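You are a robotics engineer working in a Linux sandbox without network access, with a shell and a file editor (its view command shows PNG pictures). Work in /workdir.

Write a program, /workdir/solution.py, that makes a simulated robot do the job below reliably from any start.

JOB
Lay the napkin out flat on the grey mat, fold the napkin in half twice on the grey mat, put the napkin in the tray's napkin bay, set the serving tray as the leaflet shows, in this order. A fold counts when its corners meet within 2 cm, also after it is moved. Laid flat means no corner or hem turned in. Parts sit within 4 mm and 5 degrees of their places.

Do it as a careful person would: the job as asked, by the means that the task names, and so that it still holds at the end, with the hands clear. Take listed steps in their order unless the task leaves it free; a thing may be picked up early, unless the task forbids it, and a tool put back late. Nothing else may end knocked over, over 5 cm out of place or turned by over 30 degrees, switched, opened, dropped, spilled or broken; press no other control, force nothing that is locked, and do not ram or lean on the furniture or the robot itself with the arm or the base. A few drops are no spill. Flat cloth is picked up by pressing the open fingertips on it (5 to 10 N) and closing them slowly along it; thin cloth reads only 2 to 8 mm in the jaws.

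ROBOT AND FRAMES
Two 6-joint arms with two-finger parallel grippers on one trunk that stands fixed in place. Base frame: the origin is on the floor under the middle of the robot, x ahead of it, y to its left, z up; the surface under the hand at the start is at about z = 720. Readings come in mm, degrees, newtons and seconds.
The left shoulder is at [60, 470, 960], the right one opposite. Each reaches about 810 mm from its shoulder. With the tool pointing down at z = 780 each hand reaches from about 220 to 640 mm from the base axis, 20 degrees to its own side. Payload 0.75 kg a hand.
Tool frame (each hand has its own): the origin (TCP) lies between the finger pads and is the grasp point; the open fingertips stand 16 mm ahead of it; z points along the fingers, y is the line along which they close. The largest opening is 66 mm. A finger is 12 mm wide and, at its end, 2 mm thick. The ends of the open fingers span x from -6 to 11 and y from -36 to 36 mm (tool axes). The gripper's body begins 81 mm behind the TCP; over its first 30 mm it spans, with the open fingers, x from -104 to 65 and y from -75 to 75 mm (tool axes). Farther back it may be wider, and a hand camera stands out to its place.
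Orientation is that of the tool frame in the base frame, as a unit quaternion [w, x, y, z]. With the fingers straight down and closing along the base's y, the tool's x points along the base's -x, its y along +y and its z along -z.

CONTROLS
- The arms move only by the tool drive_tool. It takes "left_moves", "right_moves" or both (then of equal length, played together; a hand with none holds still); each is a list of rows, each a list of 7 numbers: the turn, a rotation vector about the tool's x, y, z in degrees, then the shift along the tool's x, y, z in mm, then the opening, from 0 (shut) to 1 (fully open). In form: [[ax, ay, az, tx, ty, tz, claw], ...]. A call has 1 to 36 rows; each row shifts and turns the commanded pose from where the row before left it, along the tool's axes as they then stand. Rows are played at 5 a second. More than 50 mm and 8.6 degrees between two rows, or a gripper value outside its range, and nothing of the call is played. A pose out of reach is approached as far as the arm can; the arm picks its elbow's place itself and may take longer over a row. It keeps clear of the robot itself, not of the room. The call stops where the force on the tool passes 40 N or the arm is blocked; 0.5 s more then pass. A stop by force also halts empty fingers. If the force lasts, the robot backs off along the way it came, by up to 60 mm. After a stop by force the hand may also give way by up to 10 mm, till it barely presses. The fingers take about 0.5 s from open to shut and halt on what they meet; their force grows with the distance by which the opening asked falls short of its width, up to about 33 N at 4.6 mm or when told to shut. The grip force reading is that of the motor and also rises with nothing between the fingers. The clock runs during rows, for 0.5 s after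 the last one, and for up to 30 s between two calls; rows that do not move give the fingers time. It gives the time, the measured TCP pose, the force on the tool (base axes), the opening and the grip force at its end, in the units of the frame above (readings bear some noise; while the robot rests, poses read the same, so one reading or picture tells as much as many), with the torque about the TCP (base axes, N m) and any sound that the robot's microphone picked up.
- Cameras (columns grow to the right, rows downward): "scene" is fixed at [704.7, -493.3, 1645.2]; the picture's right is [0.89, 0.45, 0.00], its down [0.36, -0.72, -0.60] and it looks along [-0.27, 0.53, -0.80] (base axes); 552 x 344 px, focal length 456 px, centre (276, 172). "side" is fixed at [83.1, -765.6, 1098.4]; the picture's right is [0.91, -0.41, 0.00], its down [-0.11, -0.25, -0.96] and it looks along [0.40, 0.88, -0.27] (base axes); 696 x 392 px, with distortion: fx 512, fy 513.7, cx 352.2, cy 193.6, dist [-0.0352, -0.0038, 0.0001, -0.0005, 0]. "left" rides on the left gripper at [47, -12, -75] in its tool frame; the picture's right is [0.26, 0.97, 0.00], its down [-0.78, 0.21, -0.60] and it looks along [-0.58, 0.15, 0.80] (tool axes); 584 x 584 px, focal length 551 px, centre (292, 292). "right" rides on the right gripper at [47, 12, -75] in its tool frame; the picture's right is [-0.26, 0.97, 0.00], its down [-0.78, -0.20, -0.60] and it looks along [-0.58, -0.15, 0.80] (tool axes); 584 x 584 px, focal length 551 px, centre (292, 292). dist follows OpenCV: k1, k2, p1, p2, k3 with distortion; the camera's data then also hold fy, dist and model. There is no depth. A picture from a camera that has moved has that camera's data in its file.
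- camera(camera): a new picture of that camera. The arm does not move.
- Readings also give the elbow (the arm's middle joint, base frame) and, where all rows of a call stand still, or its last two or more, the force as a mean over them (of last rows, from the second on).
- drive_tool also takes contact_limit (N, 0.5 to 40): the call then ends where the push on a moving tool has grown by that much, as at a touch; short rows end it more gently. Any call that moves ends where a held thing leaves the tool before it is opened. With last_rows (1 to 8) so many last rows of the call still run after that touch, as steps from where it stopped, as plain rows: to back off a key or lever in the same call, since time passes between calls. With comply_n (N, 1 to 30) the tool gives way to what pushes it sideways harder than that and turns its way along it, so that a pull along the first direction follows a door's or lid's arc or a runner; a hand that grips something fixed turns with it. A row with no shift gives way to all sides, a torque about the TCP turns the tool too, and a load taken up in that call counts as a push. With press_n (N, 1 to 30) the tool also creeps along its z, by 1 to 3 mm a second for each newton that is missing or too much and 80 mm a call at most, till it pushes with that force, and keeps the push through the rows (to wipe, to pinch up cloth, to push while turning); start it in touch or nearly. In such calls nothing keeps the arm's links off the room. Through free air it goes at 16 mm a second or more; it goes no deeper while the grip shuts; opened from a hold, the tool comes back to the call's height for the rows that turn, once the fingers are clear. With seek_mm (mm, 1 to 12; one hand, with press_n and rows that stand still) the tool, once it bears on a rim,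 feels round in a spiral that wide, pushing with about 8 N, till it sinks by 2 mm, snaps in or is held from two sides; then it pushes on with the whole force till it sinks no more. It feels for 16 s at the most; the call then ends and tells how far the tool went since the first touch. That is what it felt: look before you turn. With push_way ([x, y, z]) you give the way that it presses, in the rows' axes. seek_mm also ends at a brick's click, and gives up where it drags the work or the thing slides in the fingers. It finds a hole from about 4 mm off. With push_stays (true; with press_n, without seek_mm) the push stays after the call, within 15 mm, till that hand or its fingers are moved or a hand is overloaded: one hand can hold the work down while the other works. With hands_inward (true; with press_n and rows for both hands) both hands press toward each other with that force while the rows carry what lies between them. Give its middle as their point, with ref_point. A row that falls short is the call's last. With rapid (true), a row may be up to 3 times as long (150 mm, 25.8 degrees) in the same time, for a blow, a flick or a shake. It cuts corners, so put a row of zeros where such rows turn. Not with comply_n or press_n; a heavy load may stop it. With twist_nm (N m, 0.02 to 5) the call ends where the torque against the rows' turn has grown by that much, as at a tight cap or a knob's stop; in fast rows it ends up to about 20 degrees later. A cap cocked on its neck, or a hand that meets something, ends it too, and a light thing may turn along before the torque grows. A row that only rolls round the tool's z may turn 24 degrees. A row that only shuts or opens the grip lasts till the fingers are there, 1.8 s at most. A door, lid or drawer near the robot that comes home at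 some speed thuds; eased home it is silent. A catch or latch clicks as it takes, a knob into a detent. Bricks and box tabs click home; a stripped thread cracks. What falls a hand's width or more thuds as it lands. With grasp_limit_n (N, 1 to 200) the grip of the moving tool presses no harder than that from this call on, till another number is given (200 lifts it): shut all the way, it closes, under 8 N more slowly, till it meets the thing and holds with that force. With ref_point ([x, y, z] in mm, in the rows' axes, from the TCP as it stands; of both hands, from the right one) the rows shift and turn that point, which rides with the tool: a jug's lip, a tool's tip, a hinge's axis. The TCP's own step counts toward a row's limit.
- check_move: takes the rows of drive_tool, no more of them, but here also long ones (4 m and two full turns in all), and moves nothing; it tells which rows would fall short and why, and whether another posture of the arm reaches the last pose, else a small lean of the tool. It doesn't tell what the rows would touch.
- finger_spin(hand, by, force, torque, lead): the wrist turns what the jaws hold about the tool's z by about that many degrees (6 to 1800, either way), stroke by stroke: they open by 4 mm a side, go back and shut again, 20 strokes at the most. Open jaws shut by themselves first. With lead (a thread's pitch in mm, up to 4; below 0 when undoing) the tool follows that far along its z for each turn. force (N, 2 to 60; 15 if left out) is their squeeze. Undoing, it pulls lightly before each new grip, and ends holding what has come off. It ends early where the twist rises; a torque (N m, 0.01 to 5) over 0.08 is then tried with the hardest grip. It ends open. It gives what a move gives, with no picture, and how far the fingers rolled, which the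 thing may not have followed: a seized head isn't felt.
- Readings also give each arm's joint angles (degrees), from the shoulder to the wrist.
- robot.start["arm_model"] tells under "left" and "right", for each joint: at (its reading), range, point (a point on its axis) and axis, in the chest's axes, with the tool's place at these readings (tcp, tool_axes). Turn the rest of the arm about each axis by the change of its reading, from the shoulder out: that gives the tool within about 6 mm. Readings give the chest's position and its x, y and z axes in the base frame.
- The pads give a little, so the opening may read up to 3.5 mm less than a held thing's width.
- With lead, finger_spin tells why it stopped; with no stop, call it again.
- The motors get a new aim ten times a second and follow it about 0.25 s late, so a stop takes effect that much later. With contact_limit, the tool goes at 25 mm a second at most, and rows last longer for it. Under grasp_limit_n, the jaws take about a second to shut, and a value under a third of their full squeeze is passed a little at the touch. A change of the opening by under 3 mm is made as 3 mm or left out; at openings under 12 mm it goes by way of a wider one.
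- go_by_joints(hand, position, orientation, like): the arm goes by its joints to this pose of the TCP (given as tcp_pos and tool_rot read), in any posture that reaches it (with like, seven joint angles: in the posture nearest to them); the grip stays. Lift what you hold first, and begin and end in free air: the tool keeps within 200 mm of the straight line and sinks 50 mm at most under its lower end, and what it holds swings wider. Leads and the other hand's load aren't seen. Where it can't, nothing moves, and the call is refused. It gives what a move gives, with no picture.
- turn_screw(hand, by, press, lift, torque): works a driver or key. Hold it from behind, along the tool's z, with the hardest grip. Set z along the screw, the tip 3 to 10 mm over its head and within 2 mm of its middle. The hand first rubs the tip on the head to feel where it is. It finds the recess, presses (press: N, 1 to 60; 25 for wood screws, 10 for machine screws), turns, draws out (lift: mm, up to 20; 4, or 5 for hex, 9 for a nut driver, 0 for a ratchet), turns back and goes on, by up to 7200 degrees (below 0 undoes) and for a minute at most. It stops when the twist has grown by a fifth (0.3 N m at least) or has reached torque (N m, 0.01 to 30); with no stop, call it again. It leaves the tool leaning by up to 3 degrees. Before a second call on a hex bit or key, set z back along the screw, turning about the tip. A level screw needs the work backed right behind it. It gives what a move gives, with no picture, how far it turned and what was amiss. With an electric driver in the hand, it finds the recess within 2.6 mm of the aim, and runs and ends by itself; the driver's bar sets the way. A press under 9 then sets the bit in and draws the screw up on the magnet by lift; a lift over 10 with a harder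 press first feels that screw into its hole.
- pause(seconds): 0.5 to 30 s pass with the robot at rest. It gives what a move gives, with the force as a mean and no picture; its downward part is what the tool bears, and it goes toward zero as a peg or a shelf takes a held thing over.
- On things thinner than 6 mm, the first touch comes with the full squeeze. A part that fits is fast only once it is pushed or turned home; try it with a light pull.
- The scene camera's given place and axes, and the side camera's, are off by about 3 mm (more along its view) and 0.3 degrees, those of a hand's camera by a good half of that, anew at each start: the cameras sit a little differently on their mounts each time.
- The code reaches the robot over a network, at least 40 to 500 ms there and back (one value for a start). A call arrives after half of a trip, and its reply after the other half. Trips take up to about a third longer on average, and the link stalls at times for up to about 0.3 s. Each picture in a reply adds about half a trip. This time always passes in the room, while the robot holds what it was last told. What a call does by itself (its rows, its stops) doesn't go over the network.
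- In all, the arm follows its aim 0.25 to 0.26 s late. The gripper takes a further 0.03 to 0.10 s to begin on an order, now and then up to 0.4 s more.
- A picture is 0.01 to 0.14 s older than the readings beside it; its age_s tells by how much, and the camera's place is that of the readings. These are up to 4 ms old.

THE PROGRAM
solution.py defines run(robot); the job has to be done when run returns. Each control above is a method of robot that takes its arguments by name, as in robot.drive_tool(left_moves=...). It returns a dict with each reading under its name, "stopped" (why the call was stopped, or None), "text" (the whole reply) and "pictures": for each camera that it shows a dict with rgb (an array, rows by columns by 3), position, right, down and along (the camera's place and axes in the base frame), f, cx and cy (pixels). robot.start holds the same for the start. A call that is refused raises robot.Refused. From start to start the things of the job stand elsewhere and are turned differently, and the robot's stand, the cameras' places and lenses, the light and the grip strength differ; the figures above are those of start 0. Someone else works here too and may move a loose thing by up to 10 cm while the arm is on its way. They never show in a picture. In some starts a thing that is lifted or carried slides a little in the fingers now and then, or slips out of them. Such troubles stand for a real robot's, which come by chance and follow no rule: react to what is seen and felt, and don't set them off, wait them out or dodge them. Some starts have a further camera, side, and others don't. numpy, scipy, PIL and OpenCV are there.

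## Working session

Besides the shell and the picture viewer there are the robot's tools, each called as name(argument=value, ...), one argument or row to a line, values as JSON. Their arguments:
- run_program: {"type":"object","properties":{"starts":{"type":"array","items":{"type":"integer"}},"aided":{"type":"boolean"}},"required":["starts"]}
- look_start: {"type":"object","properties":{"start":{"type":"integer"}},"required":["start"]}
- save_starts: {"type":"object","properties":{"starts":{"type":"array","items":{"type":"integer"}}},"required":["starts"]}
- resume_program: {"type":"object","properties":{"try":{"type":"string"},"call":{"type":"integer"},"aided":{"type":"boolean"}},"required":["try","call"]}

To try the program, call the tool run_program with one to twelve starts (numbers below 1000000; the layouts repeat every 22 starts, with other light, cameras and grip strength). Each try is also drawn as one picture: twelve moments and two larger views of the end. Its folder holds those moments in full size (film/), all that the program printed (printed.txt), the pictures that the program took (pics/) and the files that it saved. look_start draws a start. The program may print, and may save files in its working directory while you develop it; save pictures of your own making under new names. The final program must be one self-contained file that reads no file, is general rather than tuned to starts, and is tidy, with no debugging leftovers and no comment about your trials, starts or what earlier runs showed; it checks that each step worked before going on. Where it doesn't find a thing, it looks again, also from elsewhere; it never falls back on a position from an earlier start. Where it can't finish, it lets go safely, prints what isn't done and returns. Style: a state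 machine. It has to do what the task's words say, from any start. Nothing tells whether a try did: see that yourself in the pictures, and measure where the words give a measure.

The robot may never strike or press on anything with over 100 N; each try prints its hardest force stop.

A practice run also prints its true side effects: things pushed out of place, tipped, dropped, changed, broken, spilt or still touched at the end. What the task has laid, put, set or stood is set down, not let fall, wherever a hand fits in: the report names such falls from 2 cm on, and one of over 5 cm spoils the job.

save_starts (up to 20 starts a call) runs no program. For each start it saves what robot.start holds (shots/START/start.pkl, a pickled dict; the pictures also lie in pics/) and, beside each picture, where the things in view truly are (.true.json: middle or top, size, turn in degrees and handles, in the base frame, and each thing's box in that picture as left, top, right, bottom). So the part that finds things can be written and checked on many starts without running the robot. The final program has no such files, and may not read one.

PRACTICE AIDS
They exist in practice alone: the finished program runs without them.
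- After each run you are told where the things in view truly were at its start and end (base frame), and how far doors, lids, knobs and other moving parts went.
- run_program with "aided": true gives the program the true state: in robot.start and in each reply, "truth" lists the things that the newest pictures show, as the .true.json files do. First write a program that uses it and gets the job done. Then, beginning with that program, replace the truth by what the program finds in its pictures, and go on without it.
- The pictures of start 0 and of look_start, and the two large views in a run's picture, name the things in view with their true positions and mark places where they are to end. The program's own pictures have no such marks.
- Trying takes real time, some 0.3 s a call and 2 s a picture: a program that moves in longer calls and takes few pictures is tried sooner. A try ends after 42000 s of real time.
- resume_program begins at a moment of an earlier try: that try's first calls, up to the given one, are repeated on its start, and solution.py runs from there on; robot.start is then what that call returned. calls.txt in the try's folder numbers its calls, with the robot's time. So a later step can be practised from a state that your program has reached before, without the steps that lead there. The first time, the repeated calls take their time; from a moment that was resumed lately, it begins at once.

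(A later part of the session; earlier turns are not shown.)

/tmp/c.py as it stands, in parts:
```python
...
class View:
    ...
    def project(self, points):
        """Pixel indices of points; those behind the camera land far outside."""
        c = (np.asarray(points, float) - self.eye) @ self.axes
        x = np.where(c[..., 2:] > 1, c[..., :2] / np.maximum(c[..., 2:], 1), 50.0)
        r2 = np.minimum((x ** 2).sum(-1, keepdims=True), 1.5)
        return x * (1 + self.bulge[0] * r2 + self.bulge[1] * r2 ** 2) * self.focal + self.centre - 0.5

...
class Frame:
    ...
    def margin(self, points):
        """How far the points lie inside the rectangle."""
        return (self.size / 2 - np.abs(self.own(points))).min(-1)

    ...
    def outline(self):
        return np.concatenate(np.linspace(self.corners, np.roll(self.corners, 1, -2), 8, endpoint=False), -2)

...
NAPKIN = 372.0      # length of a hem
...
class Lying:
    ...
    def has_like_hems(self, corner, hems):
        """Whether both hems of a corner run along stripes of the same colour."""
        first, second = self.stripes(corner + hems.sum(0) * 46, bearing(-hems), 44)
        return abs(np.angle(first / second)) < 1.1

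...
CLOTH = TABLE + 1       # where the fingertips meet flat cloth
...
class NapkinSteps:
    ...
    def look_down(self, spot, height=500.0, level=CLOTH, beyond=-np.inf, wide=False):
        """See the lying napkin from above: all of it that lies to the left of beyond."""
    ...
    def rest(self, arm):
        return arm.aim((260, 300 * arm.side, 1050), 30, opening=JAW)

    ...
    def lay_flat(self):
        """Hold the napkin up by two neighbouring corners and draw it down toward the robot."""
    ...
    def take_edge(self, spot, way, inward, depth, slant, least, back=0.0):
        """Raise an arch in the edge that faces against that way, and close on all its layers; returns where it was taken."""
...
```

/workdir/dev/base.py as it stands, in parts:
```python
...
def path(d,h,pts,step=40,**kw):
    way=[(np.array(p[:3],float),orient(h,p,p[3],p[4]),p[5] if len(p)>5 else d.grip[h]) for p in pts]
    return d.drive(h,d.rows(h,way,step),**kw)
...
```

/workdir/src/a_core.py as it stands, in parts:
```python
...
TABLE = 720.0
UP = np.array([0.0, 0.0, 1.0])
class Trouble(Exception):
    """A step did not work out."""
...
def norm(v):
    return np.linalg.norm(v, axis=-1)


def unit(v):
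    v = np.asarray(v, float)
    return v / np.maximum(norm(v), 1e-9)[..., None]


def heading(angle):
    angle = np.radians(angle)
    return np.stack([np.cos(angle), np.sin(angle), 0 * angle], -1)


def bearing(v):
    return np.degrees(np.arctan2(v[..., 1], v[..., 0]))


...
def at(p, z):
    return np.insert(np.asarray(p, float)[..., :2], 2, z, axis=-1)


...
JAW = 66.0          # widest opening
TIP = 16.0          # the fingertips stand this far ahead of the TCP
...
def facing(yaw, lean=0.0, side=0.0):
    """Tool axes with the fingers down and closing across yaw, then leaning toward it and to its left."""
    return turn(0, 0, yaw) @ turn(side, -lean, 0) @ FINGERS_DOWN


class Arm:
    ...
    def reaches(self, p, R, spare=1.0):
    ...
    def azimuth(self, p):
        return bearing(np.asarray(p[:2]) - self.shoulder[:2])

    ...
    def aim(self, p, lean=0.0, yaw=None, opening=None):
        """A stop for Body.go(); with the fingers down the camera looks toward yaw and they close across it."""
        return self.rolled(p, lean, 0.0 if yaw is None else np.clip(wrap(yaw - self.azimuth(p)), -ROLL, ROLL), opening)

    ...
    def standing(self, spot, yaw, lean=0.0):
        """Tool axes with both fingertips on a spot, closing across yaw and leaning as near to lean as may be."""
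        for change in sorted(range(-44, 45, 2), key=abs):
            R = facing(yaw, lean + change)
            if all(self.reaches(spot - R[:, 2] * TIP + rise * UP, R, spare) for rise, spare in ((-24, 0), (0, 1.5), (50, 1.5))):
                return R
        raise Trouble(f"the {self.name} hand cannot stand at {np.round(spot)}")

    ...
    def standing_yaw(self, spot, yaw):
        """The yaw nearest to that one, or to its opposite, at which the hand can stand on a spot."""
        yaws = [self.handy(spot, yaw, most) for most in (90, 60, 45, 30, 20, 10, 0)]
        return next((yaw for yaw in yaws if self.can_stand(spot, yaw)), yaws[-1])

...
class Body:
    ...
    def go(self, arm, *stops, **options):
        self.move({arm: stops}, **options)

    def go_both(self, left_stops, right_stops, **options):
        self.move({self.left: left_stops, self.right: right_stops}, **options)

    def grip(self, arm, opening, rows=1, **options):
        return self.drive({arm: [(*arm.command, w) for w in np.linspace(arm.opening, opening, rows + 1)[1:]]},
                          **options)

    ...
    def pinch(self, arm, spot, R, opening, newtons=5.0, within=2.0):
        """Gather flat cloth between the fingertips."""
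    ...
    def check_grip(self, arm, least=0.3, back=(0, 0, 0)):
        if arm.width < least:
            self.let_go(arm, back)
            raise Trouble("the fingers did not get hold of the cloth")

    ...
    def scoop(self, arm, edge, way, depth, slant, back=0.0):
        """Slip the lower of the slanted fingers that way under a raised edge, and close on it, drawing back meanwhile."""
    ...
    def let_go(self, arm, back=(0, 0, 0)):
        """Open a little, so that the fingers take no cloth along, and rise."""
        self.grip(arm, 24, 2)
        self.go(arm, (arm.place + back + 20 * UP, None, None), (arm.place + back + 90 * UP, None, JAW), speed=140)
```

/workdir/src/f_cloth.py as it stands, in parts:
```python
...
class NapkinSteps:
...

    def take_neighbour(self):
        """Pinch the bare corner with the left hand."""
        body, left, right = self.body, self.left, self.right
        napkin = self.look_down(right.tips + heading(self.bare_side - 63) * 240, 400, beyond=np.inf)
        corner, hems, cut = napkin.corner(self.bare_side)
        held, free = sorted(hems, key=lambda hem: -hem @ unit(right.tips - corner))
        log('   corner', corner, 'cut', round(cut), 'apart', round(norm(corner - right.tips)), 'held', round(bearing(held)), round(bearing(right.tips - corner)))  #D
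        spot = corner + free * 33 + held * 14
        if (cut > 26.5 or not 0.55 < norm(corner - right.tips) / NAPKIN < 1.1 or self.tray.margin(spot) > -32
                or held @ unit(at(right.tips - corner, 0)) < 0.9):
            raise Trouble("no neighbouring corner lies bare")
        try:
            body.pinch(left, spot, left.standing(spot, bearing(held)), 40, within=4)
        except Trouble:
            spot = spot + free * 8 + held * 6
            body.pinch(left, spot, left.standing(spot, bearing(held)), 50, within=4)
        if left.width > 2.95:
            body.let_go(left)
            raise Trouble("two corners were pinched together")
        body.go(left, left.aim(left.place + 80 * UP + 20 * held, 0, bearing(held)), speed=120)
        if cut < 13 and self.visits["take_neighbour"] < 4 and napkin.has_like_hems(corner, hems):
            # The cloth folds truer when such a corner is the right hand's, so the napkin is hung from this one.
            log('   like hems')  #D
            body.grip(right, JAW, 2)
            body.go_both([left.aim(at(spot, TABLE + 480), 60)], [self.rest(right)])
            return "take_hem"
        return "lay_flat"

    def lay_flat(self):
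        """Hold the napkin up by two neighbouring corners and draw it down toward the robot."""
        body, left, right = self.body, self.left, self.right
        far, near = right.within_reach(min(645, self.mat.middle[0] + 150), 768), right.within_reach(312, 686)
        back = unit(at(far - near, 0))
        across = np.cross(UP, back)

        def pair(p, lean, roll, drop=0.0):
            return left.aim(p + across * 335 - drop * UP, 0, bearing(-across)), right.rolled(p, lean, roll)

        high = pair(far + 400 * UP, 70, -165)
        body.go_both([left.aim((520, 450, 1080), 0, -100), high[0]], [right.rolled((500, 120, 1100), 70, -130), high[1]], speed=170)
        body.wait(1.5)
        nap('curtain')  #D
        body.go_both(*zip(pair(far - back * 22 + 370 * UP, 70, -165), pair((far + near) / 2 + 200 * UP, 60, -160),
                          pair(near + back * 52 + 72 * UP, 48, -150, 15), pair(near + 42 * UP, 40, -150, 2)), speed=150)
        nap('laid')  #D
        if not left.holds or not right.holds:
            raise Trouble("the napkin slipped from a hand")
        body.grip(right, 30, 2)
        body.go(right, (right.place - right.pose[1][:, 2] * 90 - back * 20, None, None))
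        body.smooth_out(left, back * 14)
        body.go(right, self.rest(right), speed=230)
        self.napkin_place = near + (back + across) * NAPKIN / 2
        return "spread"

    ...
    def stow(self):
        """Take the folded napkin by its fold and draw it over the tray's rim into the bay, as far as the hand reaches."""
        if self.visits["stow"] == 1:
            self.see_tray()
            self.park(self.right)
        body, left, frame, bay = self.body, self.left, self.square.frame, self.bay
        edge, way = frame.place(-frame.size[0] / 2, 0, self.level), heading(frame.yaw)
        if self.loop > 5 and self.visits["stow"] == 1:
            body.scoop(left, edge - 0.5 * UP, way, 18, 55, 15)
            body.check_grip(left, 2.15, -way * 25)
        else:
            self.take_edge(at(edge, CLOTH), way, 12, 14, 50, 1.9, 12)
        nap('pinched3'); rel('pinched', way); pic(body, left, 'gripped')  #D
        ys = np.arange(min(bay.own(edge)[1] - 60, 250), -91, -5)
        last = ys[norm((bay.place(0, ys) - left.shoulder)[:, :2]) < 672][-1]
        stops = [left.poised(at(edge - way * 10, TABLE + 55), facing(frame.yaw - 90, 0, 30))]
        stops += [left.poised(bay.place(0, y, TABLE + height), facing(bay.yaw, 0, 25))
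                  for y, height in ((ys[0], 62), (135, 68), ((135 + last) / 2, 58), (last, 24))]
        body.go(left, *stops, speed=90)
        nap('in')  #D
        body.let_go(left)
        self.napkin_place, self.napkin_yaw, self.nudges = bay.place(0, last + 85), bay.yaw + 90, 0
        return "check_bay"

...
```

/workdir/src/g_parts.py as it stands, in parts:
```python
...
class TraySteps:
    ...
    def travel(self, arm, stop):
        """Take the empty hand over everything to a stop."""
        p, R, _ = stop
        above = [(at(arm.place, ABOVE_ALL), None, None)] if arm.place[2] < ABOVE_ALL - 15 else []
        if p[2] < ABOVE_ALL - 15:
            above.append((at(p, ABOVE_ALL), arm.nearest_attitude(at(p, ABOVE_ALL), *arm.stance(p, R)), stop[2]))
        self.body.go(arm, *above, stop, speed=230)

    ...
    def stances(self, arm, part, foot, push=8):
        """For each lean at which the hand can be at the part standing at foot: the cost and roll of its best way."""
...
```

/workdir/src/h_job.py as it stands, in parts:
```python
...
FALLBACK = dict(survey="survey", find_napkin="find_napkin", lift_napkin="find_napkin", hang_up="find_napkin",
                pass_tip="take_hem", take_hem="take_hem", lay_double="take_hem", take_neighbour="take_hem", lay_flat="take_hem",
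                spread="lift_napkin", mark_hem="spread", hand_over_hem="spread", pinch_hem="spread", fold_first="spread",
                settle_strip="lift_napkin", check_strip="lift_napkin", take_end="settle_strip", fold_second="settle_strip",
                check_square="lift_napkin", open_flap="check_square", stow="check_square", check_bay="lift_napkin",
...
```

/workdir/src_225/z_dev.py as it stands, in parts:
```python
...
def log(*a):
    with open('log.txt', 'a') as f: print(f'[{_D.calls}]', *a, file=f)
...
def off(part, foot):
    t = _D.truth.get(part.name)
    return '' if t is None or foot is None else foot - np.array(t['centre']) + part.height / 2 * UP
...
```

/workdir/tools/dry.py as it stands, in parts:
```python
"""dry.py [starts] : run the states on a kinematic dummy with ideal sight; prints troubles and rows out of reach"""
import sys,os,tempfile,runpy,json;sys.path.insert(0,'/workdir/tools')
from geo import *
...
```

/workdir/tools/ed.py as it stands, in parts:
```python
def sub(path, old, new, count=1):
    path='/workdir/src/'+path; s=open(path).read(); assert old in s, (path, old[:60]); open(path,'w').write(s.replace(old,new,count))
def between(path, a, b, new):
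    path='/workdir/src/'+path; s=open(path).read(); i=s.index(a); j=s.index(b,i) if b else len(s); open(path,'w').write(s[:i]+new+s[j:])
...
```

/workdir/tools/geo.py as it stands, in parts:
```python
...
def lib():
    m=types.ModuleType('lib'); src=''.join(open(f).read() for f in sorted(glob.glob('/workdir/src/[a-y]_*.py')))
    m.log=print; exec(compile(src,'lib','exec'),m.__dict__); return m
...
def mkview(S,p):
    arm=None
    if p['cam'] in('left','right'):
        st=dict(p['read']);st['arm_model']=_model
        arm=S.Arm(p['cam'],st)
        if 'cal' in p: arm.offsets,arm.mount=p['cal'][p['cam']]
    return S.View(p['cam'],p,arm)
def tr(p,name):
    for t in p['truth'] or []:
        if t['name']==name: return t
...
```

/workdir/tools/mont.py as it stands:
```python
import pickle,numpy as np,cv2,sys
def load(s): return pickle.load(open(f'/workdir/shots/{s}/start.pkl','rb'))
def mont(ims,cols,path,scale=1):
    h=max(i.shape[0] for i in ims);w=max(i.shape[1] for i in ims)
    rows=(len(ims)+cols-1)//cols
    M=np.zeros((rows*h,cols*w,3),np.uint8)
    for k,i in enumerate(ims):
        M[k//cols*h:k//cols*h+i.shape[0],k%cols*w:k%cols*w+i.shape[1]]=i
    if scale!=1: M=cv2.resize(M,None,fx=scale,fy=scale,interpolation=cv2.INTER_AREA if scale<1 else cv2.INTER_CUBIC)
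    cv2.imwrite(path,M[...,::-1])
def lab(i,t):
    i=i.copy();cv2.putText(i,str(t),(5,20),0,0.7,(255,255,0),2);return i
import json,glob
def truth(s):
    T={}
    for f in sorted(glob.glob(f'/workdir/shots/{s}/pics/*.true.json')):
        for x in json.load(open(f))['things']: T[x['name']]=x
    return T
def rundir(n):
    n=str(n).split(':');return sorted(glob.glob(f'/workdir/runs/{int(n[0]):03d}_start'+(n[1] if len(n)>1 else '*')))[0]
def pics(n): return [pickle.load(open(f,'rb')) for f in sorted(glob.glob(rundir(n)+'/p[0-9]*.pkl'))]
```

```bash
cd /workdir; grep -v "#D$" src/g_parts.py
```

```text
# --------------------------------------------------------- setting the tray

WELLS_X, WELL_DEPTH = 125.0, 14.0
ABOVE_ALL = TABLE + 175


class Part:
    """A vessel that goes into the well at that y of the tray, or a cap that goes onto a vessel."""

    def __init__(self, name, colour, shape, height, grip, plug, seat):
        self.name, self.colour, self.shape, self.height, self.seat = name, colour, shape, height, seat
        self.grip, self.width = grip        # the height at which it is held, and its width there
        self.plug, self.depth = plug        # radius and length of what goes into the seat
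        self.foot, self.seated, self.pressed = None, False, not self.is_cap
        self.setter = None                  # the arm that set it, and how high that arm saw its seat

    @property
    def is_cap(self):
        return isinstance(self.seat, Part)

    def is_in(self, arm):
        return arm.opening == 0 and abs(arm.width + 1.5 - self.width) < 4

    def held_at(self, foot, R):
        """The TCP that holds it, standing at foot, close to the fingertips."""
        return foot + self.grip * UP - R[:, 2] * (TIP - 6)


def all_parts():
    """The parts in the leaflet's order: the vessels, then what closes them."""
    pots = [Part(name + " pot", colour, POT, 46, (33, 44), (22, WELL_DEPTH), y)
            for name, colour, y in (("salt", "blue", 32.2), ("oregano", "green", -32.2), ("pepper", "black", -96.6))]
    cruet = Part("oil cruet", "yellow", CRUET, 95, (50, 44), (22, WELL_DEPTH), 96.6)
    lids = [Part(pot.colour + " lid", pot.colour, LID, 25, (23, 14), (16, 7.5), pot) for pot in pots]
    return [*pots, cruet, *lids, Part("yellow stopper", "yellow", STOPPER, 26, (22.5, 22.6), (6, 11.5), cruet)]


def hand_points(opening):
    """Points on the outside of the hand, in tool axes."""
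    fingers = [(x * (8 + 0.15 * back), y * (opening / 2 + thick), TIP - back) for back in (0, 15, 35, 55, 75)
               for x in (-1, 1) for y in (-1, 1) for thick in (0, min(2 + 0.4 * back, 75 - opening / 2))]
    body = [(x, y * half, z) for x, half in ((-104, 28), (-75, 28), (-45, 75), (-5, 75), (35, 75), (65, 42))
            for y in np.linspace(-1, 1, 7) for z in (-81, -111)]
    return np.array(fingers + body)


class TraySteps:
    """The states that set the tray. Each returns the next one."""

    def room(self, points, part, beyond=None, sag=0.0):
        """How far points keep from the table, the tray, the other parts, even if they sag, and a leaflet just beyond x."""
        points = points.reshape(-1, 3)
        heights = points[:, 2] - TABLE
        gaps = [heights, np.maximum(-self.tray.margin(points), heights - 20), np.maximum(-self.bay.margin(points), heights - 28)]
        if beyond is not None:
            gaps.append(max(beyond + 44, 600) + 0.25 * heights - points[:, 0])
        for other in self.parts:
            if other is not part and other.foot is not None:
                radii = np.where(points[:, 2] > other.foot[2] + 76, 12, other.shape.radius)
                gaps.append(np.maximum(norm((points - other.foot)[:, :2]) - radii, points[:, 2] - sag - other.foot[2] - other.height))
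        return np.min(gaps)

    def nearest_arm(self, spot):
        return min(self.body.arms, key=lambda arm: norm(spot - arm.shoulder))

    def park(self, arm):
        stop = arm.aim((300, 440 * arm.side, 1060), 20, opening=JAW)
        if norm(arm.place - stop[0]) > 40:
            self.travel(arm, stop)

    def travel(self, arm, stop):
        """Take the empty hand over everything to a stop."""
        p, R, _ = stop
        above = [(at(arm.place, ABOVE_ALL), None, None)] if arm.place[2] < ABOVE_ALL - 15 else []
        if p[2] < ABOVE_ALL - 15:
            above.append((at(p, ABOVE_ALL), arm.nearest_attitude(at(p, ABOVE_ALL), *arm.stance(p, R)), stop[2]))
        self.body.go(arm, *above, stop, speed=230)

    def look_closely(self, arm, spot):
        out = heading(arm.azimuth(spot))
        for distance, slant in ((distance, slant) for distance in (175, 240, 320) for slant in range(33, 66, 4)):
            stop = arm.sighting(spot + distance * (turn(np.cross(out, UP) * slant) @ UP), spot, bearing(out))
            if stop and self.room(stop[0] + hand_points(JAW) @ stop[1].T, None, spot[0], sag=24) > 12:
                self.park(self.body.other(arm))
                self.travel(arm, stop)
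                return self.body.view(arm)
        raise Trouble(f"the {arm.name} camera cannot look at {np.round(spot)}")

    def see_tray(self):
        """Find the tray anew; the parts that sit in it have gone along with it."""
        views, before = [], self.tray
        for arm in self.body.arms:
            self.park(self.body.other(arm))
            for x in (-60, 60):
                self.travel(arm, arm.overlooking(before.place(x, 0), 520))
                views.append(self.body.view(arm))
        self.tray = find_tray(views)
        for part in self.parts:
            if part.seated:
                part.foot = self.tray.place(*before.own(part.foot), part.foot[2])

    def find_parts(self):
        """Look over the table beside the tray for the parts that are not in it yet."""
        self.see_tray()
        loose = [part for part in self.parts if not part.seated]
        for part in loose[:]:
            if part.setter and (not part.is_cap or part.seat.seated) and (self.verify(part) or part.foot is not None):
                loose.remove(part)
        right, views, edge = self.right, [], self.tray.middle[1] - 135
        spots = [(320, -60), (540, -40), (560, -160), (420, -220), (320, -160), (430, 20), (480, -300), (400, 300), (280, 80), (540, 150)]
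        self.park(self.left)
        for count, (x, y) in enumerate(spots, 1):
            self.travel(right, right.overlooking(np.array([x, edge + y, TABLE]), 450))
            views.append(self.body.view(right))
            if count in (5, 7, 10) and self.place_parts(loose, views, (TABLE, TRAY_TOP, BAY_FLOOR + 6) if count == 10 else (TABLE,)):
                break
        return "choose_way"

    def place_parts(self, loose, views, levels):
        """Give each of the loose parts its place by the views; returns whether they show them all."""
        taken = [part.foot for part in self.parts if part not in loose]

        def allowed(points, level):
            on = self.tray.margin(points) < -8 if level == TABLE else self.tray.margin(points) > 0
            return np.all([on] + [norm((points - foot)[..., :2]) > 31 for foot in taken], 0)

        for part in sorted(loose, key=lambda part: (CRUET, LID, POT, STOPPER).index(part.shape)):
            found = [(*part.shape.agree(views, foot), score) for level in levels
                     for score, foot in find_standing(views, part.colour, part.shape, level, allowed) if score > 0.3]
            foot, share, _ = max(found, key=lambda option: option[1] + option[2], default=(None, 0, 0))
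            part.foot = foot if share > 0.6 else None
            taken += [foot] if share > 0.6 else []
        return all(part.foot is not None for part in loose)

    def home(self, part):
        """Where its foot is when it sits in its place."""
        if part.is_cap:
            return part.seat.foot + (part.seat.height - part.depth) * UP
        return self.tray.place(WELLS_X, part.seat, TRAY_TOP - part.depth)

    def stances(self, arm, part, foot, push=8):
        """For each lean at which the hand can be at the part standing at foot: the cost and roll of its best way."""
        found, hand = {}, hand_points(min(part.width + 18, JAW) if foot[2] < TABLE + 4 else part.width + 9)
        for lean in range(-35, 56, 5) if norm((foot - arm.shoulder)[:2]) < 775 else ():
            for roll in sorted(range(-160, 161, 20), key=abs):
                if lean in found and found[lean][0] < 0.15 * abs(roll):
                    break
                R = facing(arm.azimuth(foot) + roll, lean)
                p = part.held_at(foot, R)
                if arm.reaches(p, R, 1.3) and arm.reaches(p - R[:, 2] * 55, R) and arm.reaches(p - 8 * UP, R, 0.3):
                    room = self.room(np.array([p + hand @ R.T - R[:, 2] * back for back in (0, 28, 55)]), part, foot[0])
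                    cost = 0.15 * abs(roll) + 2 * max(0, 12 - room) + max(0, push - arm.strength(p, R))
                    if room > 1 and (lean not in found or cost < found[lean][0]):
                        found[lean] = cost, roll
        return found

    def carrying(self, arm, part, goal, lean, rolls):
        """Feet and tool axes that carry the part upright, and as low as is safe, to above a goal; or None."""
        shares = np.linspace(0, 1, 3 + int(max(abs(rolls[1] - rolls[0]) / 20, norm(goal - part.foot) / 40)))
        hand, base = hand_points(part.width), Shape.circle(part.shape.radius, 0)[::4]
        for rise in (36, 46, 64, 86, 112, 135):
            feet = np.array([part.foot + (goal - part.foot) * share for share in shares])
            ramps = [end[2] + over - 0.6 * np.maximum(norm((feet - end)[:, :2]) - 55, 0) for end, over in ((part.foot, 28), (goal, part.depth + 32))]
            feet[:, 2] = np.maximum(TABLE + rise, np.maximum(*ramps))
            way = [(foot, facing(arm.azimuth(foot) + rolls[0] + (rolls[1] - rolls[0]) * share, lean)) for foot, share in zip(feet, shares)]
            swept = np.linspace(feet[:-1], feet[1:], 4)[..., None, :] + base
            if self.room(swept, part, sag=12) > 13 and all(
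                    arm.reaches(part.held_at(foot, R), R) and self.room(part.held_at(foot, R) + hand @ R.T, part) > 13 for foot, R in way):
                return way
        return None

    def best_move(self, part, goal, stretch=np.inf):
        """The arm and the way for it to carry the part to a goal, or None; the farther arm may stretch only that far."""
        options = []
        for arm in self.body.arms:
            first = self.stances(arm, part, part.foot)
            if first and (arm is self.nearest_arm(goal) or norm((goal - arm.shoulder)[:2]) < stretch):
                last = self.stances(arm, part, goal, 28 if goal[2] > TRAY_TOP else 8)
                if arm is self.nearest_arm(part.foot) or norm((part.foot - arm.shoulder)[:2]) < stretch:
                    options += [(first[lean][0] + last[lean][0] + 0.4 * abs(lean - 15), arm, lean, (first[lean][1], last[lean][1]))
                                for lean in first if lean in last]
        for cost, arm, lean, rolls in sorted(options, key=lambda option: option[0]):
            way = self.carrying(arm, part, goal, lean, rolls)
            if way:
                return arm, way
        return None

    def free_spots(self, part):
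        """Where on the table the part may be put for a while."""
        patch = np.concatenate([Shape.circle(radius, 15) for radius in (12, 42)])
        spots = [np.array([x, self.tray.middle[1] + y, TABLE])
                 for x in np.arange(max(250, self.mat.middle[0] - 292), 520, 30) for y in range(-330, 331, 15)]
        return [spot for spot in spots if self.room(spot + patch, part) > 14 and norm(spot - part.foot) > 25]

    def plan_move(self, part, stretch):
        """Plan the part's move: into its place, or first to a free spot from where a hand can take it there."""
        foot, home = part.foot, self.home(part)
        self.part, self.goal, self.move = part, home, norm((foot - home)[:2]) > 40 and self.best_move(part, home, stretch)
        if self.move:
            return "aim_at_seat"
        setter, spots = self.nearest_arm(home), self.free_spots(part)
        spots.sort(key=lambda spot: max(norm(spot - setter.shoulder), 560) + max(norm(spot - self.right.shoulder), 600) + 0.15 * norm(spot - foot))
        for spot in spots[:50]:
            part.foot = spot
            onward = self.best_move(part, home, stretch)
            part.foot = foot
            self.goal, self.move = spot, onward and self.best_move(part, spot, stretch)
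            if self.move:
                return "take_part"
        return None

    def choose_way(self):
        """Choose what to do next: all the vessels come first, then their caps."""
        loose = [part for part in self.parts if not part.seated]
        self.part = next((part for part in self.parts if part.seated and not part.pressed), None)
        if self.part or not loose:
            return "press_cap" if self.part else "check_tray"
        if loose[0].shape is STOPPER and loose[0].foot is not None and loose[0].foot[2] < TABLE + 10:
            self.part, arm = loose[0], self.nearest_arm(loose[0].foot)
            self.park(self.body.other(arm))
            self.travel(arm, arm.overlooking(self.part.foot, 280, ANY_ROLL))
            self.toppled = stopper_pose(self.body.view(arm), self.part.foot)
            if self.toppled[1] is not None:
                return "right_stopper"
        for stretch in (715, 775):
            for part in loose:
                state = part.is_cap == loose[0].is_cap and part.foot is not None and self.plan_move(part, stretch)
                if state:
                    return state
        raise Trouble(f"the {loose[0].name} is not seen standing where a hand can fetch it")

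    def righting(self, arm, head, cork):
        """Ways to take the lying stopper and stand it up, or else to lay it down more handily: cost, arm, first axes, goal, last axes."""
        hand, upward = hand_points(self.part.width + 18), turn(np.cross(UP, cork) * 80)

        def fits(spot, R):
            p = spot - R[:, 2] * (TIP - 5)
            return (all(arm.reaches(p + away, R) for away in (0 * UP, 50 * UP, -55 * R[:, 2]))
                    and self.room(np.array([p + hand @ R.T - R[:, 2] * back for back in (0, 28, 55)]), self.part, spot[0], 10) > -1)

        grasps = [(abs(bank) + 0.1 * abs(lean - 15), turn(cork * bank) @ facing(bearing(cork * way), lean))
                  for way in (1, -1) for lean in (-32, -15, 0, 25, 48) for bank in (0, -12, 12, -20, 20)]
        spots = sorted(self.free_spots(self.part), key=lambda spot: norm(spot[:2] - [430, 240 * arm.side]))[:18:3]
        for cost, R in (grasp for grasp in grasps if fits(head, grasp[1])):
            for spot in spots:
                ends = [(0.1 * abs(yaw), spot + 17 * UP, turn(0, 0, yaw) @ upward @ R) for yaw in range(-180, 180, 30)]
                ends += [(100, at(spot, head[2]), turn(0, 0, arm.azimuth(spot) + off - bearing(cork)) @ R) for off in (25, 70, -60)]
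                yield from ((cost + more, arm, R, goal, last) for more, goal, last in ends if fits(goal, last))

    def right_stopper(self):
        """Take the stopper that lies on its side across its head, and stand it on its cork."""
        head, ways = self.toppled[0], [way for arm in self.body.arms for way in self.righting(arm, *self.toppled)]
        if not ways:
            raise Trouble(f"no hand can stand the {self.part.name} up")
        _, arm, R, goal, last = min(ways, key=lambda way: way[0] + 50 * (way[1] is not self.nearest_arm(head)))
        self.move, p = (arm, None), goal - last[:, 2] * (TIP - 5)
        self.park(self.body.other(arm))
        self.travel(arm, (head - R[:, 2] * 66, R, JAW))
        self.close_on_part(head - R[:, 2] * (TIP - 5), R)
        self.travel(arm, (p + 50 * UP, last, None))
        self.body.lower(arm, [(p + rise * UP, last) for rise in (2, 0, -2)])
        self.release()
        return "find_parts"

    def aim_at_seat(self):
        """Measure the well or the vessel that the part goes into, with the hand that will set it."""
        part, arm = self.part, self.move[0]
        shape, foot = (part.seat.shape, part.seat.foot) if part.is_cap else (WELL, self.goal)
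        found, share = shape.fit(self.look_closely(arm, foot + shape.height * UP), foot, 16)
        if share < 0.7 or abs(found[2] - foot[2]) > 13:
            if part.is_cap:
                part.seat.seated = False
            raise Trouble(f"the place for the {part.name} is not where it was")
        self.goal = self.goal + found - foot
        return "take_part"

    def close_on_part(self, p, R):
        """Come along the fingers to a pose and close them on the part."""
        body, part, arm = self.body, self.part, self.move[0]
        body.go(arm, (p - R[:, 2] * 32, R, min(part.width + 18, JAW)), speed=90)
        for backs in ((26, 20, 14), (9, 4, 0)):
            body.trace(arm, [(p - R[:, 2] * back, R) for back in backs])
        body.grip(arm, part.width + 6)
        body.grip(arm, 0, 2)
        if not part.is_in(arm):
            self.release()
            raise Trouble(f"the fingers did not get the {part.name}")

    def take_part(self):
        body, part, (arm, way) = self.body, self.part, self.move
        R, least, part.setter = way[0][1], 0.85 if part.shape is STOPPER else 0.5 if part.setter else 0.65, None
        self.park(body.other(arm))
        self.travel(arm, (part.held_at(part.foot, R) - R[:, 2] * 55, R, JAW))
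        foot, share = part.shape.fit(body.view(arm), part.foot, 16)
        if share < least or abs(foot[2] - part.foot[2]) > 13:
            raise Trouble(f"the {part.name} is not where it was")
        part.foot = foot
        self.close_on_part(part.held_at(foot, R), R)
        p, R = arm.pose
        self.in_hand, self.upright = (foot - p) @ R * [1, 0, 1], UP @ R
        return "carry_part"

    def carry_part(self):
        """Carry the part to above its goal, and see there how it sits in the fingers."""
        body, part, (arm, way) = self.body, self.part, self.move
        feet = [at(arm.place + arm.pose[1] @ self.in_hand, way[0][0][2])] + [foot for foot, _ in way[1:-1]] + [at(self.goal, way[-1][0][2])]
        axes = [turn_between(R @ self.upright, UP) @ R for _, R in way]
        body.go(arm, *[(foot - R @ self.in_hand, R, None) for foot, R in zip(feet, axes)], speed=130)
        if not part.is_in(arm):
            raise Trouble(f"the {part.name} slipped from the hand")
        p, R = arm.pose
        foot, share = part.shape.fit(body.view(arm), p + R @ self.in_hand, 8)
        if share > 0.62:
            self.in_hand = (at(foot, (p + R @ self.in_hand)[2]) - p if part.shape is LID else foot - p) @ R
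        return "seat_part" if norm((self.goal - self.home(part))[:2]) < 25 else "stand_part"

    def entering(self, R, tilt, aside):
        """Poses that dip the lowest edge of the tilted part into its seat, slide it to the wall and right it there."""
        part, poses = self.part, []
        low = -unit(np.cross(R[:, 1], UP))
        dip, slide = part.plug * np.sin(np.radians(tilt)), tilt * part.plug / 55
        keys = np.array([(tilt, -slide, 0), (tilt, -slide, 1.5 * dip), (tilt, 0.9 * slide, 2 * dip),
                         (0, 0.7 * slide, 2.6 * dip), (0, 0.4 * slide, part.depth if tilt else 6)])
        for angle, shift, sunk in np.concatenate([np.linspace(a, b, 5)[1:] for a, b in zip(keys, keys[1:])][-4 if tilt else -1:]):
            tilted = turn(R[:, 1] * -angle)
            edge = self.goal + aside + (part.depth - sunk) * UP + low * (part.plug + shift)
            poses.append((edge - tilted @ (low * part.plug + R @ self.in_hand), tilted @ R))
        return poses

    def release(self):
        body, arm = self.body, self.move[0]
        body.grip(arm, min(self.part.width + 9, JAW), 2)
        body.go(arm, (arm.place - arm.pose[1][:, 2] * 55, arm.pose[1], None), speed=100)

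    def above_goal(self):
        arm = self.move[0]
        return (arm.place + arm.pose[1] @ self.in_hand - self.goal)[2]

    def seat_part(self):
        """Lower the part into its seat, push it home and let go."""
        body, part, (arm, way) = self.body, self.part, self.move
        R, step = turn_between(way[-1][1] @ self.upright, UP) @ way[-1][1], 2.5 if part.is_cap else 4.0
        part.setter, part.pressed = (arm, self.goal[2]), not part.is_cap
        for aside in ((0, 0), (0, 0), (1, 0), (-1, 0), (0, 1), (0, -1)):
            body.lower(arm, self.entering(R, 0 if part.is_cap else 10, step * np.array([*aside, 0])))
            body.push(arm, (4,))
            if not part.is_in(arm):
                raise Trouble(f"the {part.name} slipped from the hand")
            if self.above_goal() < (part.depth - 2.5 if part.is_cap else 6):
                body.push(arm, (10, 17, 24, 30) if part.is_cap else (8,), self.above_goal() - (1.5 if part.shape is LID else -1))
                part.pressed |= self.above_goal() < 2.5
                if part.is_cap and self.above_goal() < -12:
                    raise Trouble(f"the {part.name} went down beside its place")
                self.release()
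                return "check_part"
            body.go(arm, (arm.place + 30 * UP, arm.pose[1], None), speed=80)
        raise Trouble(f"the {part.name} does not go into its place")

    def stand_part(self):
        """Stand the part on the table."""
        body, part, (arm, way) = self.body, self.part, self.move
        R = turn_between(way[-1][1] @ self.upright, UP) @ way[-1][1]
        body.lower(arm, [(self.goal + rise * UP - R @ self.in_hand, R) for rise in (2, 0, -2)])
        body.push(arm, (3, 5))
        if self.above_goal() > 10:
            raise Trouble(f"the {part.name} does not come down to the table")
        part.foot = at(arm.place + arm.pose[1] @ self.in_hand, self.goal[2])
        self.release()
        return "choose_way"

    def put_back(self):
        """Take the part that would not go in back to where it stood."""
        arm, way = self.move
        self.goal, self.move = self.part.foot, (arm, way[::-1])
        self.carry_part()
        self.stand_part()
        return "find_parts"

    def verify(self, part):
        """Look whether the part sits upright in its place; a vessel that sticks there askew is noted to be taken out."""
        (arm, height), home = part.setter, self.home(part)
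        view = self.look_closely(arm, home + part.height * UP)
        foot, share = part.shape.fit(view, at(home, height), 14)
        share *= norm((foot - home)[:2]) < 16
        part.seated = share > (0.85 if part.is_cap else 0.78) and foot[2] - height < 8
        part.foot = at(foot, home[2]) if part.seated else foot if share > 0.55 and not part.is_cap else None
        return part.seated

    def check_part(self):
        if not self.verify(self.part):
            raise Trouble(f"the {self.part.name} does not sit in its place")
        return "choose_way"

    def press_cap(self):
        """Press a cap that may stand proud down with the shut fingers."""
        body, part, arm = self.body, self.part, self.nearest_arm(self.part.foot)
        foot, share = part.shape.fit(self.look_closely(arm, part.foot + part.height * UP), part.foot, 16)
        part.pressed = True
        ways = [(cost + 0.4 * abs(lean), roll, lean) for lean, (cost, roll) in self.stances(arm, part, foot, 28).items()]
        if share < 0.65 or not ways:
            part.seated = False
            raise Trouble(f"the {part.name} cannot be pressed down")
        R = facing(arm.azimuth(foot) + min(ways)[1], min(ways)[2])
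        p = foot + part.height * UP - R[:, 2] * (TIP - 2)
        self.travel(arm, (p - R[:, 2] * 45, R, 4))
        body.lower(arm, [(p + rise * UP, R) for rise in (3, 0)])
        body.push(arm, (6, 14, 22, 29))
        body.go(arm, (p - R[:, 2] * 45, R, None), speed=100)
        return "check_part"

    def check_tray(self):
        """Look once more at every cap, which shows that its vessel is in place too."""
        for cap in (part for part in self.parts if part.is_cap):
            if not self.verify(cap):
                raise Trouble(f"the {cap.name} is no longer in its place")
        return "finish"
```

```bash
cd /workdir; cp -r src src_227; python3 - <<'E'
import sys;sys.path.insert(0,'/workdir/tools')
from ed import *
between(F,'    def take_neighbour(self):','    def lay_flat(self):','''    def see_neighbour(self):
        """The doubled napkin, the corner on its bare side, the ways of the held and the free hem, and how much is cut off."""
        tips = self.right.tips
        napkin = self.look_down(tips + heading(self.bare_side - 63) * 240, 400, beyond=np.inf)
        corner, hems, cut = napkin.corner(self.bare_side)
        log('   corner', corner, 'cut', round(cut), 'apart', round(norm(corner - tips)))  #D
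        return napkin, corner, sorted(hems, key=lambda hem: -hem @ (tips - corner)), cut

    def lifts_one_layer(self, spot, yaw, within):
        """Pinch the cloth at a spot with the left hand, and lift it if it is a single layer."""
        body, left = self.body, self.left
        if self.tray.margin(spot) > -32:
            return False
        try:
            body.pinch(left, spot, left.standing(spot, yaw), 40, within=within)
        except Trouble:
            return False
        if left.width > 2.7:
            body.let_go(left)
            return False
        body.go(left, left.aim(left.place + 80 * UP + 20 * heading(yaw), 0, yaw), speed=120)
        return True

    def take_neighbour(self):
        """Take the bare corner with the left hand."""
        napkin, corner, (held, free), cut = self.see_neighbour()
        span = self.right.tips - corner
        bare = cut < 12.5 and 0.55 < norm(span) / NAPKIN < 1.1 and held @ unit(at(span, 0)) > 0.9
        if not bare or not self.lifts_one_layer(corner + free * 33 + held * 14, bearing(held), 4):
            return "take_side"
        # The cloth folds truer when a corner with like hems is the right hand's.
        swap = self.visits["take_neighbour"] < 3 and napkin.has_like_hems(corner, np.array([held, free]))
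        return "swap_diagonal" if swap else "lay_flat"

    def take_side(self):
        """Where that corner is turned in or lies on another, take the very edge of a hem that sticks out beside it."""
        for first, inset in ((1, 3), (0, 3), (1, 9)):
            napkin, corner, hems, cut = self.see_neighbour()
            along, inward = hems[first], hems[1 - first]
            spot = napkin.outline[norm(napkin.outline - corner - along * (1.4 * cut + 24)).argmin()] + inward * inset
            if self.lifts_one_layer(spot, self.left.standing_yaw(spot, bearing(inward)), 1.6):
                return "swap_diagonal"
        raise Trouble("no neighbouring corner lies bare")

    def swap_diagonal(self):
        """Let the napkin hang from the corner that the left hand has just taken."""
        body, left, right = self.body, self.left, self.right
        body.grip(right, JAW, 2)
        body.go_both([left.aim(at(left.place, TABLE + 480), 60)], [self.rest(right)])
        return "take_hem"

''')
sub(F,'''        if self.loop > 5 and self.visits["stow"] == 1:
            body.scoop(left, edge - 0.5 * UP, way, 18, 55, 15)
            body.check_grip(left, 2.15, -way * 25)
        else:
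            self.take_edge(at(edge, CLOTH), way, 12, 14, 50, 1.9, 12)
''','''        back = max(22 - 8 * self.visits["stow"], 0)
        if self.loop > 3.5 and self.visits["stow"] < 4:
            body.scoop(left, edge - 0.5 * UP, way, 18, 55, back)
            body.check_grip(left, 1.6, -way * 25)
        else:
            self.take_edge(at(edge, CLOTH), way, 12, 14, 50, 1.6, 0.8 * back)
''')
sub(H,'''pass_tip="take_hem", take_hem="take_hem", lay_double="take_hem", take_neighbour="take_hem", lay_flat="take_hem",
''','''pass_tip="take_hem", take_hem="take_hem", lay_double="take_hem", take_neighbour="take_hem",
                take_side="take_hem", swap_diagonal="take_hem", lay_flat="take_hem",
''')
between(G,'''        ways = [(cost + 0.4 * abs(lean), roll, lean)''','''        self.travel(arm, (p - R[:, 2] * 45, R, 4))''','''        top = foot + part.height * UP
        ways = [(cost + 0.4 * abs(lean), facing(arm.azimuth(foot) + roll, lean)) for lean, (cost, roll) in self.stances(arm, part, foot, 28).items()]
        ways = [(cost, top - R[:, 2] * (TIP - 2), R) for cost, R in ways if arm.reaches(top - R[:, 2] * TIP + 40 * UP, R)]
        if share < 0.65 or not ways:
            part.seated = False
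            raise Trouble(f"the {part.name} cannot be pressed down")
        _, p, R = min(ways, key=lambda way: way[0])
''')
E
grep -n "def press_cap" -A20 src/g_parts.py | grep "#D"; grep -n "def handy" -A6 src/a_core.py; grep -v "#D$" src/e_part_sight.py; cat dev/k.py; cat dev/x.py; grep -c . tools/seq.py; grep -n "take_neighbour" tools/seq.py | cut -c1-400
```

```text
271:    def handy(self, p, yaw, most=90.0):
272-        """Of yaw and its opposite, the one that rolls the wrist less, and by no more than most."""
273-        return self.azimuth(p) + np.clip(wrap(yaw - self.azimuth(p), 180), -most, most)
274-
275-    def poised(self, spot, R, opening=None):
276-        """A stop with the fingertips on a spot, leaning away from R as little as the reach demands."""
277-        out = np.cross(heading(self.azimuth(spot)), UP)


# ------------------------------------------------ seeing the parts and wells

class Shape:
    """An upright round thing of convex pieces, each a list of (radius, height).

    Rims are circles that show whole from above; bands show only at the front.
    """

    def __init__(self, *pieces, rims=(), bands=()):
        self.pieces, self.rims, self.bands = pieces, rims, bands
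        self.profile = np.concatenate(pieces).astype(float)
        self.radius, self.height = self.profile.max(0)

    @staticmethod
    def circle(radius, height, first=0.0, last=360.0):
        return np.array([heading(angle) * radius + height * UP for angle in np.linspace(first, last, 40)])

    def edges(self, view, foot):
        """Points on the edges that a view shows of it, and the way across them in the picture."""
        curves, hulls, front = [], [], bearing(view.eye - foot)
        for piece in self.pieces:
            rings = np.concatenate([self.circle(*point) for point in piece])
            hull = cv2.convexHull(view.project(foot + rings).astype(np.float32), returnPoints=False).ravel()
            hull = rings[[*hull, hull[0]]]
            run = np.concatenate([[0], np.cumsum(norm(np.diff(hull, axis=0)))])
            curves.append(np.column_stack([np.interp(np.linspace(0, run[-1], 90), run, column) for column in hull.T]))
            hulls.append(view.project(foot + hull).astype(np.float32))
        shown = [cv2.pointPolygonTest(hulls[k - 1], pixel, True) < 2 for k, curve in enumerate(curves) for pixel in view.project(foot + curve)]
        curves += [self.circle(*rim) for rim in self.rims if foot[2] + rim[1] < view.eye[2] - 15]
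        curves += [self.circle(*band, front - 70, front + 70)[::2] for band in self.bands]
        along = np.concatenate([np.gradient(view.project(foot + curve), axis=0) for curve in curves])
        shown += [True] * (len(along) - len(shown))
        return np.concatenate(curves)[shown], unit(along[shown, ::-1] * [1, -1])

    def best(self, view, feet, step):
        """Of feet about a step apart, the one at which the view shows its edges best, and the share of them that shows."""
        middle, free = feet.mean(0), view.free()
        blur = max(1.0, 0.55 * step * view.focal[0] / norm(middle + self.height * UP - view.eye))
        smooth = cv2.GaussianBlur(np.log(view.rgb.astype(np.float32) + 25), (0, 0), blur)
        slopes = np.stack(np.gradient(smooth, axis=(1, 0)), -1) * blur * free[..., None, None]
        points, across = self.edges(view, middle)
        pixels = view.project(feet[:, None] + points).astype(np.float32)
        slope = [cv2.remap(slopes[..., axis].copy(), pixels, None, cv2.INTER_LINEAR) * across[:, axis, None] for axis in (0, 1)]
        strength = norm(slope[0] + slope[1])
        best = np.argmax((strength / (strength + 0.12)).sum(1))
        seen = sample(free, pixels[best], 0) > 0
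        return feet[best], np.sum(strength[best] > 0.03) / max(seen.sum(), 0.5 * len(seen))

    def fit(self, view, foot, span=12.0, level=False):
        """Where it stands, up to span from foot, and the share of its edges that the view shows there."""
        for step, count, depths in ((2.0, int(span / 2), 0), (0.9, 3, 3), (0.35, 3, 3), (0.35, 1, 2))[:2 if level else 4]:
            depths = 0 if level else depths
            shifts = np.mgrid[-count:count + 1, -count:count + 1, -depths:depths + 1].reshape(3, -1).T
            ray = unit(foot + self.profile[:, 1].mean() * UP - view.eye)
            foot, share = self.best(view, foot + step * shifts @ np.array([[1, 0, 0], [0, 1, 0], 2.5 * ray]), step)
        return foot, share

    def agree(self, views, foot):
        """Where the nearest views that have all of it in sight put it on the table, and how much of it they show."""
        bounds = foot + np.concatenate([self.circle(radius + 4, height) for radius, height in self.profile])
        views = [view for view in views if sample(view.free(), view.project(bounds), 0).mean() > 0.9]
        fits = [self.fit(view, foot, 6 + 0.18 * self.height, level=True) for view in sorted(views, key=lambda view: norm(view.eye - foot))[:2]]
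        feet, shares = zip(*fits or [(foot, 0)])
        return np.mean(feet, 0), np.mean(shares) - 0.03 * norm(feet[0] - feet[-1]) - 0.1 * (len(fits) < 2)


POT = Shape([(21, 0), (22, 2), (22, 46)], rims=[(22, 46), (17.8, 46)], bands=[(22, 37), (22, 17)])
CRUET = Shape([(21, 0), (22, 2), (22, 58), (12, 76)], [(12, 72), (12, 95)], rims=[(12, 95), (8, 95)], bands=[(22, 40), (22, 16)])
LID = Shape([(21.8, 7.2), (21.8, 9), (20.5, 10.3)])
STOPPER = Shape([(11.3, 11.7), (11.3, 22.5), (9, 25.5)])
WELL = Shape([(23.6, 14)])
SECTIONS = {POT: (44, 15, 22), CRUET: (52, 0, 21), LID: (11, 0, 21), STOPPER: (20, 0, 11)}  # height and radii of solid colour


def likeness(view, colour):
    """How much each pixel looks that colour, from 0 to 1."""
    rgb = balanced(view)
    r, g, b = np.moveaxis(rgb / (rgb.sum(-1, keepdims=True) + 20), -1, 0)
    if colour == "black":
        light = rgb.mean(-1) / np.percentile(rgb.mean(-1), 80)
        return np.clip((0.62 - light) / 0.2, 0, 1) * np.clip((0.14 - np.ptp([r, g, b], axis=0)) / 0.06, 0, 1)
    tint = dict(yellow=(np.minimum(g, r) - b - 0.08) / 0.12, blue=(b - g - 0.04) / 0.09, green=(g - np.maximum(r, b) - 0.02) / 0.08,
                cork=np.minimum(r - b - 0.1, 1.6 * (r - g) - (g - b)) / 0.04)
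    return np.clip(tint[colour], 0, 1)


def stopper_pose(view, spot):
    """The middle of the stopper's head near a spot, and the way in which its cork sticks out if it lies on its side, else None."""
    spot = at(spot, TABLE + STOPPER.radius)
    points = spot + at(np.moveaxis(np.mgrid[-34:35, -34:35], 0, -1), 0)
    yellow, cork = (view.shows(likeness(view, colour), points) > 0.5 for colour in ("yellow", "cork"))
    yellow &= ~cork & (norm(points - spot) < 24)
    if yellow.sum() < 170:
        return spot, None
    head = points[yellow].mean(0)
    moment = (points - head)[cork & (norm(points - head) < 20)].sum(0)
    # Seen on a slant, a standing stopper shows some cork toward the camera.
    return head, unit(moment) if norm(moment - 700 * at(unit(view.eye - head), 0)) > 620 else None


def find_standing(views, colour, shape, level, allowed):
    """The best places, among the allowed ones, for a thing of that colour and shape to stand on that level."""
    height, inner, outer = SECTIONS[shape]
    points = plan(level + height)
    shown = np.array([view.shows(likeness(view, colour), points) for view in views])
    evidence = np.nansum(shown, 0) / (np.isfinite(shown).sum(0) + 0.3)
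    radii = norm(np.moveaxis(np.mgrid[-18:19, -18:19], 0, -1)) * CELL
    inside, around = (radii >= inner) & (radii <= outer), (radii > outer + 3) & (radii < outer + 10)
    scores = cv2.filter2D(evidence, -1, inside / inside.sum() - 1.3 * around / around.sum())
    scores[~allowed(points, level)] = -1
    found = []
    for _ in range(3):
        cell = np.unravel_index(scores.argmax(), scores.shape)
        found.append((scores[cell], at(points[cell], level)))
        scores[norm(points - points[cell]) < 40] = -1
    return found
_choose = Job.choose_way
def knock(self):
    """dev: topple the stopper once"""
    part = self.parts[-1]
    if getattr(self, 'knocks', 0) or part.foot is None or not all(p.seated for p in self.parts[:-1]): return _choose(self)
    self.knocks = 1
    b, arm = self.body, self.right
    self.park(self.left)
    way = heading(start_no() * 77 + 130)
    spot = part.foot + 17 * UP
    self.travel(arm, arm.poised(spot - way * 26 + 50 * UP, facing(arm.azimuth(spot), 10), 4))
    p, R, _ = arm.poised(spot - way * 26, facing(arm.azimuth(spot), 15))
    b.hover(arm, p, R)
    b.trace(arm, [(p + way * run, R) for run in np.arange(4, 30, 2)])
    b.go(arm, (arm.place + 80 * UP, None, JAW))
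    return 'find_parts'
if "start" in os.getcwd() and 440 <= start_no() < 880: Job.choose_way = knock
def toss(self):
    """dev: put the heap on the mat, then set the tray"""
    b, left = self.body, self.left
    spot = at(self.mat.place(-40, 60), TABLE + 330)
    b.go(left, left.aim(spot, 20), left.aim(at(spot + [0, 60, 0], TABLE + 100), 0)); b.grip(left, JAW, 2)
    b.go(left, left.aim(at(left.place, TABLE + 300), 10))
    return 'find_parts'
if "start" in os.getcwd() and 440 <= start_no() < 880: Job.take_hem = toss
10
3:A=dict(survey='S',lift_napkin='L',take_hem='h',pass_tip='p',lay_double='D',take_neighbour='N',lay_flat='F',spread='s',hand_over_hem='O',pinch_hem='o',fold_first='1',settle_strip='e',take_end='t',open_flap='f',find_napkin='?',find_parts='P',seat_part='+',check_tray='C',press_cap='^',fold_second='2',check_square='c',stow='W',check_bay='B',recover='',shake_out='k',check_strip='v',mark_hem='m')
```

```bash
cd /workdir/tools; cat > ly.py <<'E'
from geo import *
S=lib()
P=[p for p in pics('227:358') if p['tag'].startswith('parts') and p['calls']>904][:10]
ims=[]
for p in P:
    t=tr(p,'oregano pot')
    if not t: continue
    v=mkview(S,p);u=v.project(np.array(t['centre'])+[11,0,0]).astype(int)
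    if (u<50).any() or (u>534).any(): continue
    ims.append(cv2.resize(p['rgb'][u[1]-50:u[1]+50,u[0]-50:u[0]+50][::-1,::-1].copy(),(240,240),interpolation=cv2.INTER_CUBIC));T=t
ims.append(cv2.resize(P[0]['rgb'][::-1,::-1].copy(),(240,240)))
print(T); mont(ims,6,'/workdir/view/m.png')
E
python3 ly.py;  grep -h -A0 "!! carry_part" ../runs/*/log.txt | wc -l; grep -l "== carry_part" ../runs/*/log.txt | wc -l; grep -h "== carry_part" ../runs/*/log.txt | wc -l; grep -H "!! carry_part" ../runs/*/log.txt | cut -c9-120
```

```text
{'name': 'oregano pot', 'centre': [411.0, -254.0, 742.0], 'size': [44.0, 44.0, 46.0], 'yaw': 25.0, 'tilt': 90, 'foot_top_z': [712.0, 772.0]}
7
38
314
176_start1/log.txt:[70] !! carry_part stopped in row 8 (right hand): the held thing left the tool; the commanded
176_start18/log.txt:[140] !! carry_part stopped in row 6 (left hand): the force on the tool passed its limit at 
215_start460/log.txt:[121] !! carry_part stopped in row 6 (right hand): the held thing left the tool; the comman
227_start358/log.txt:[904] !! carry_part stopped in row 8 (right hand): the held thing left the tool; the comman
```

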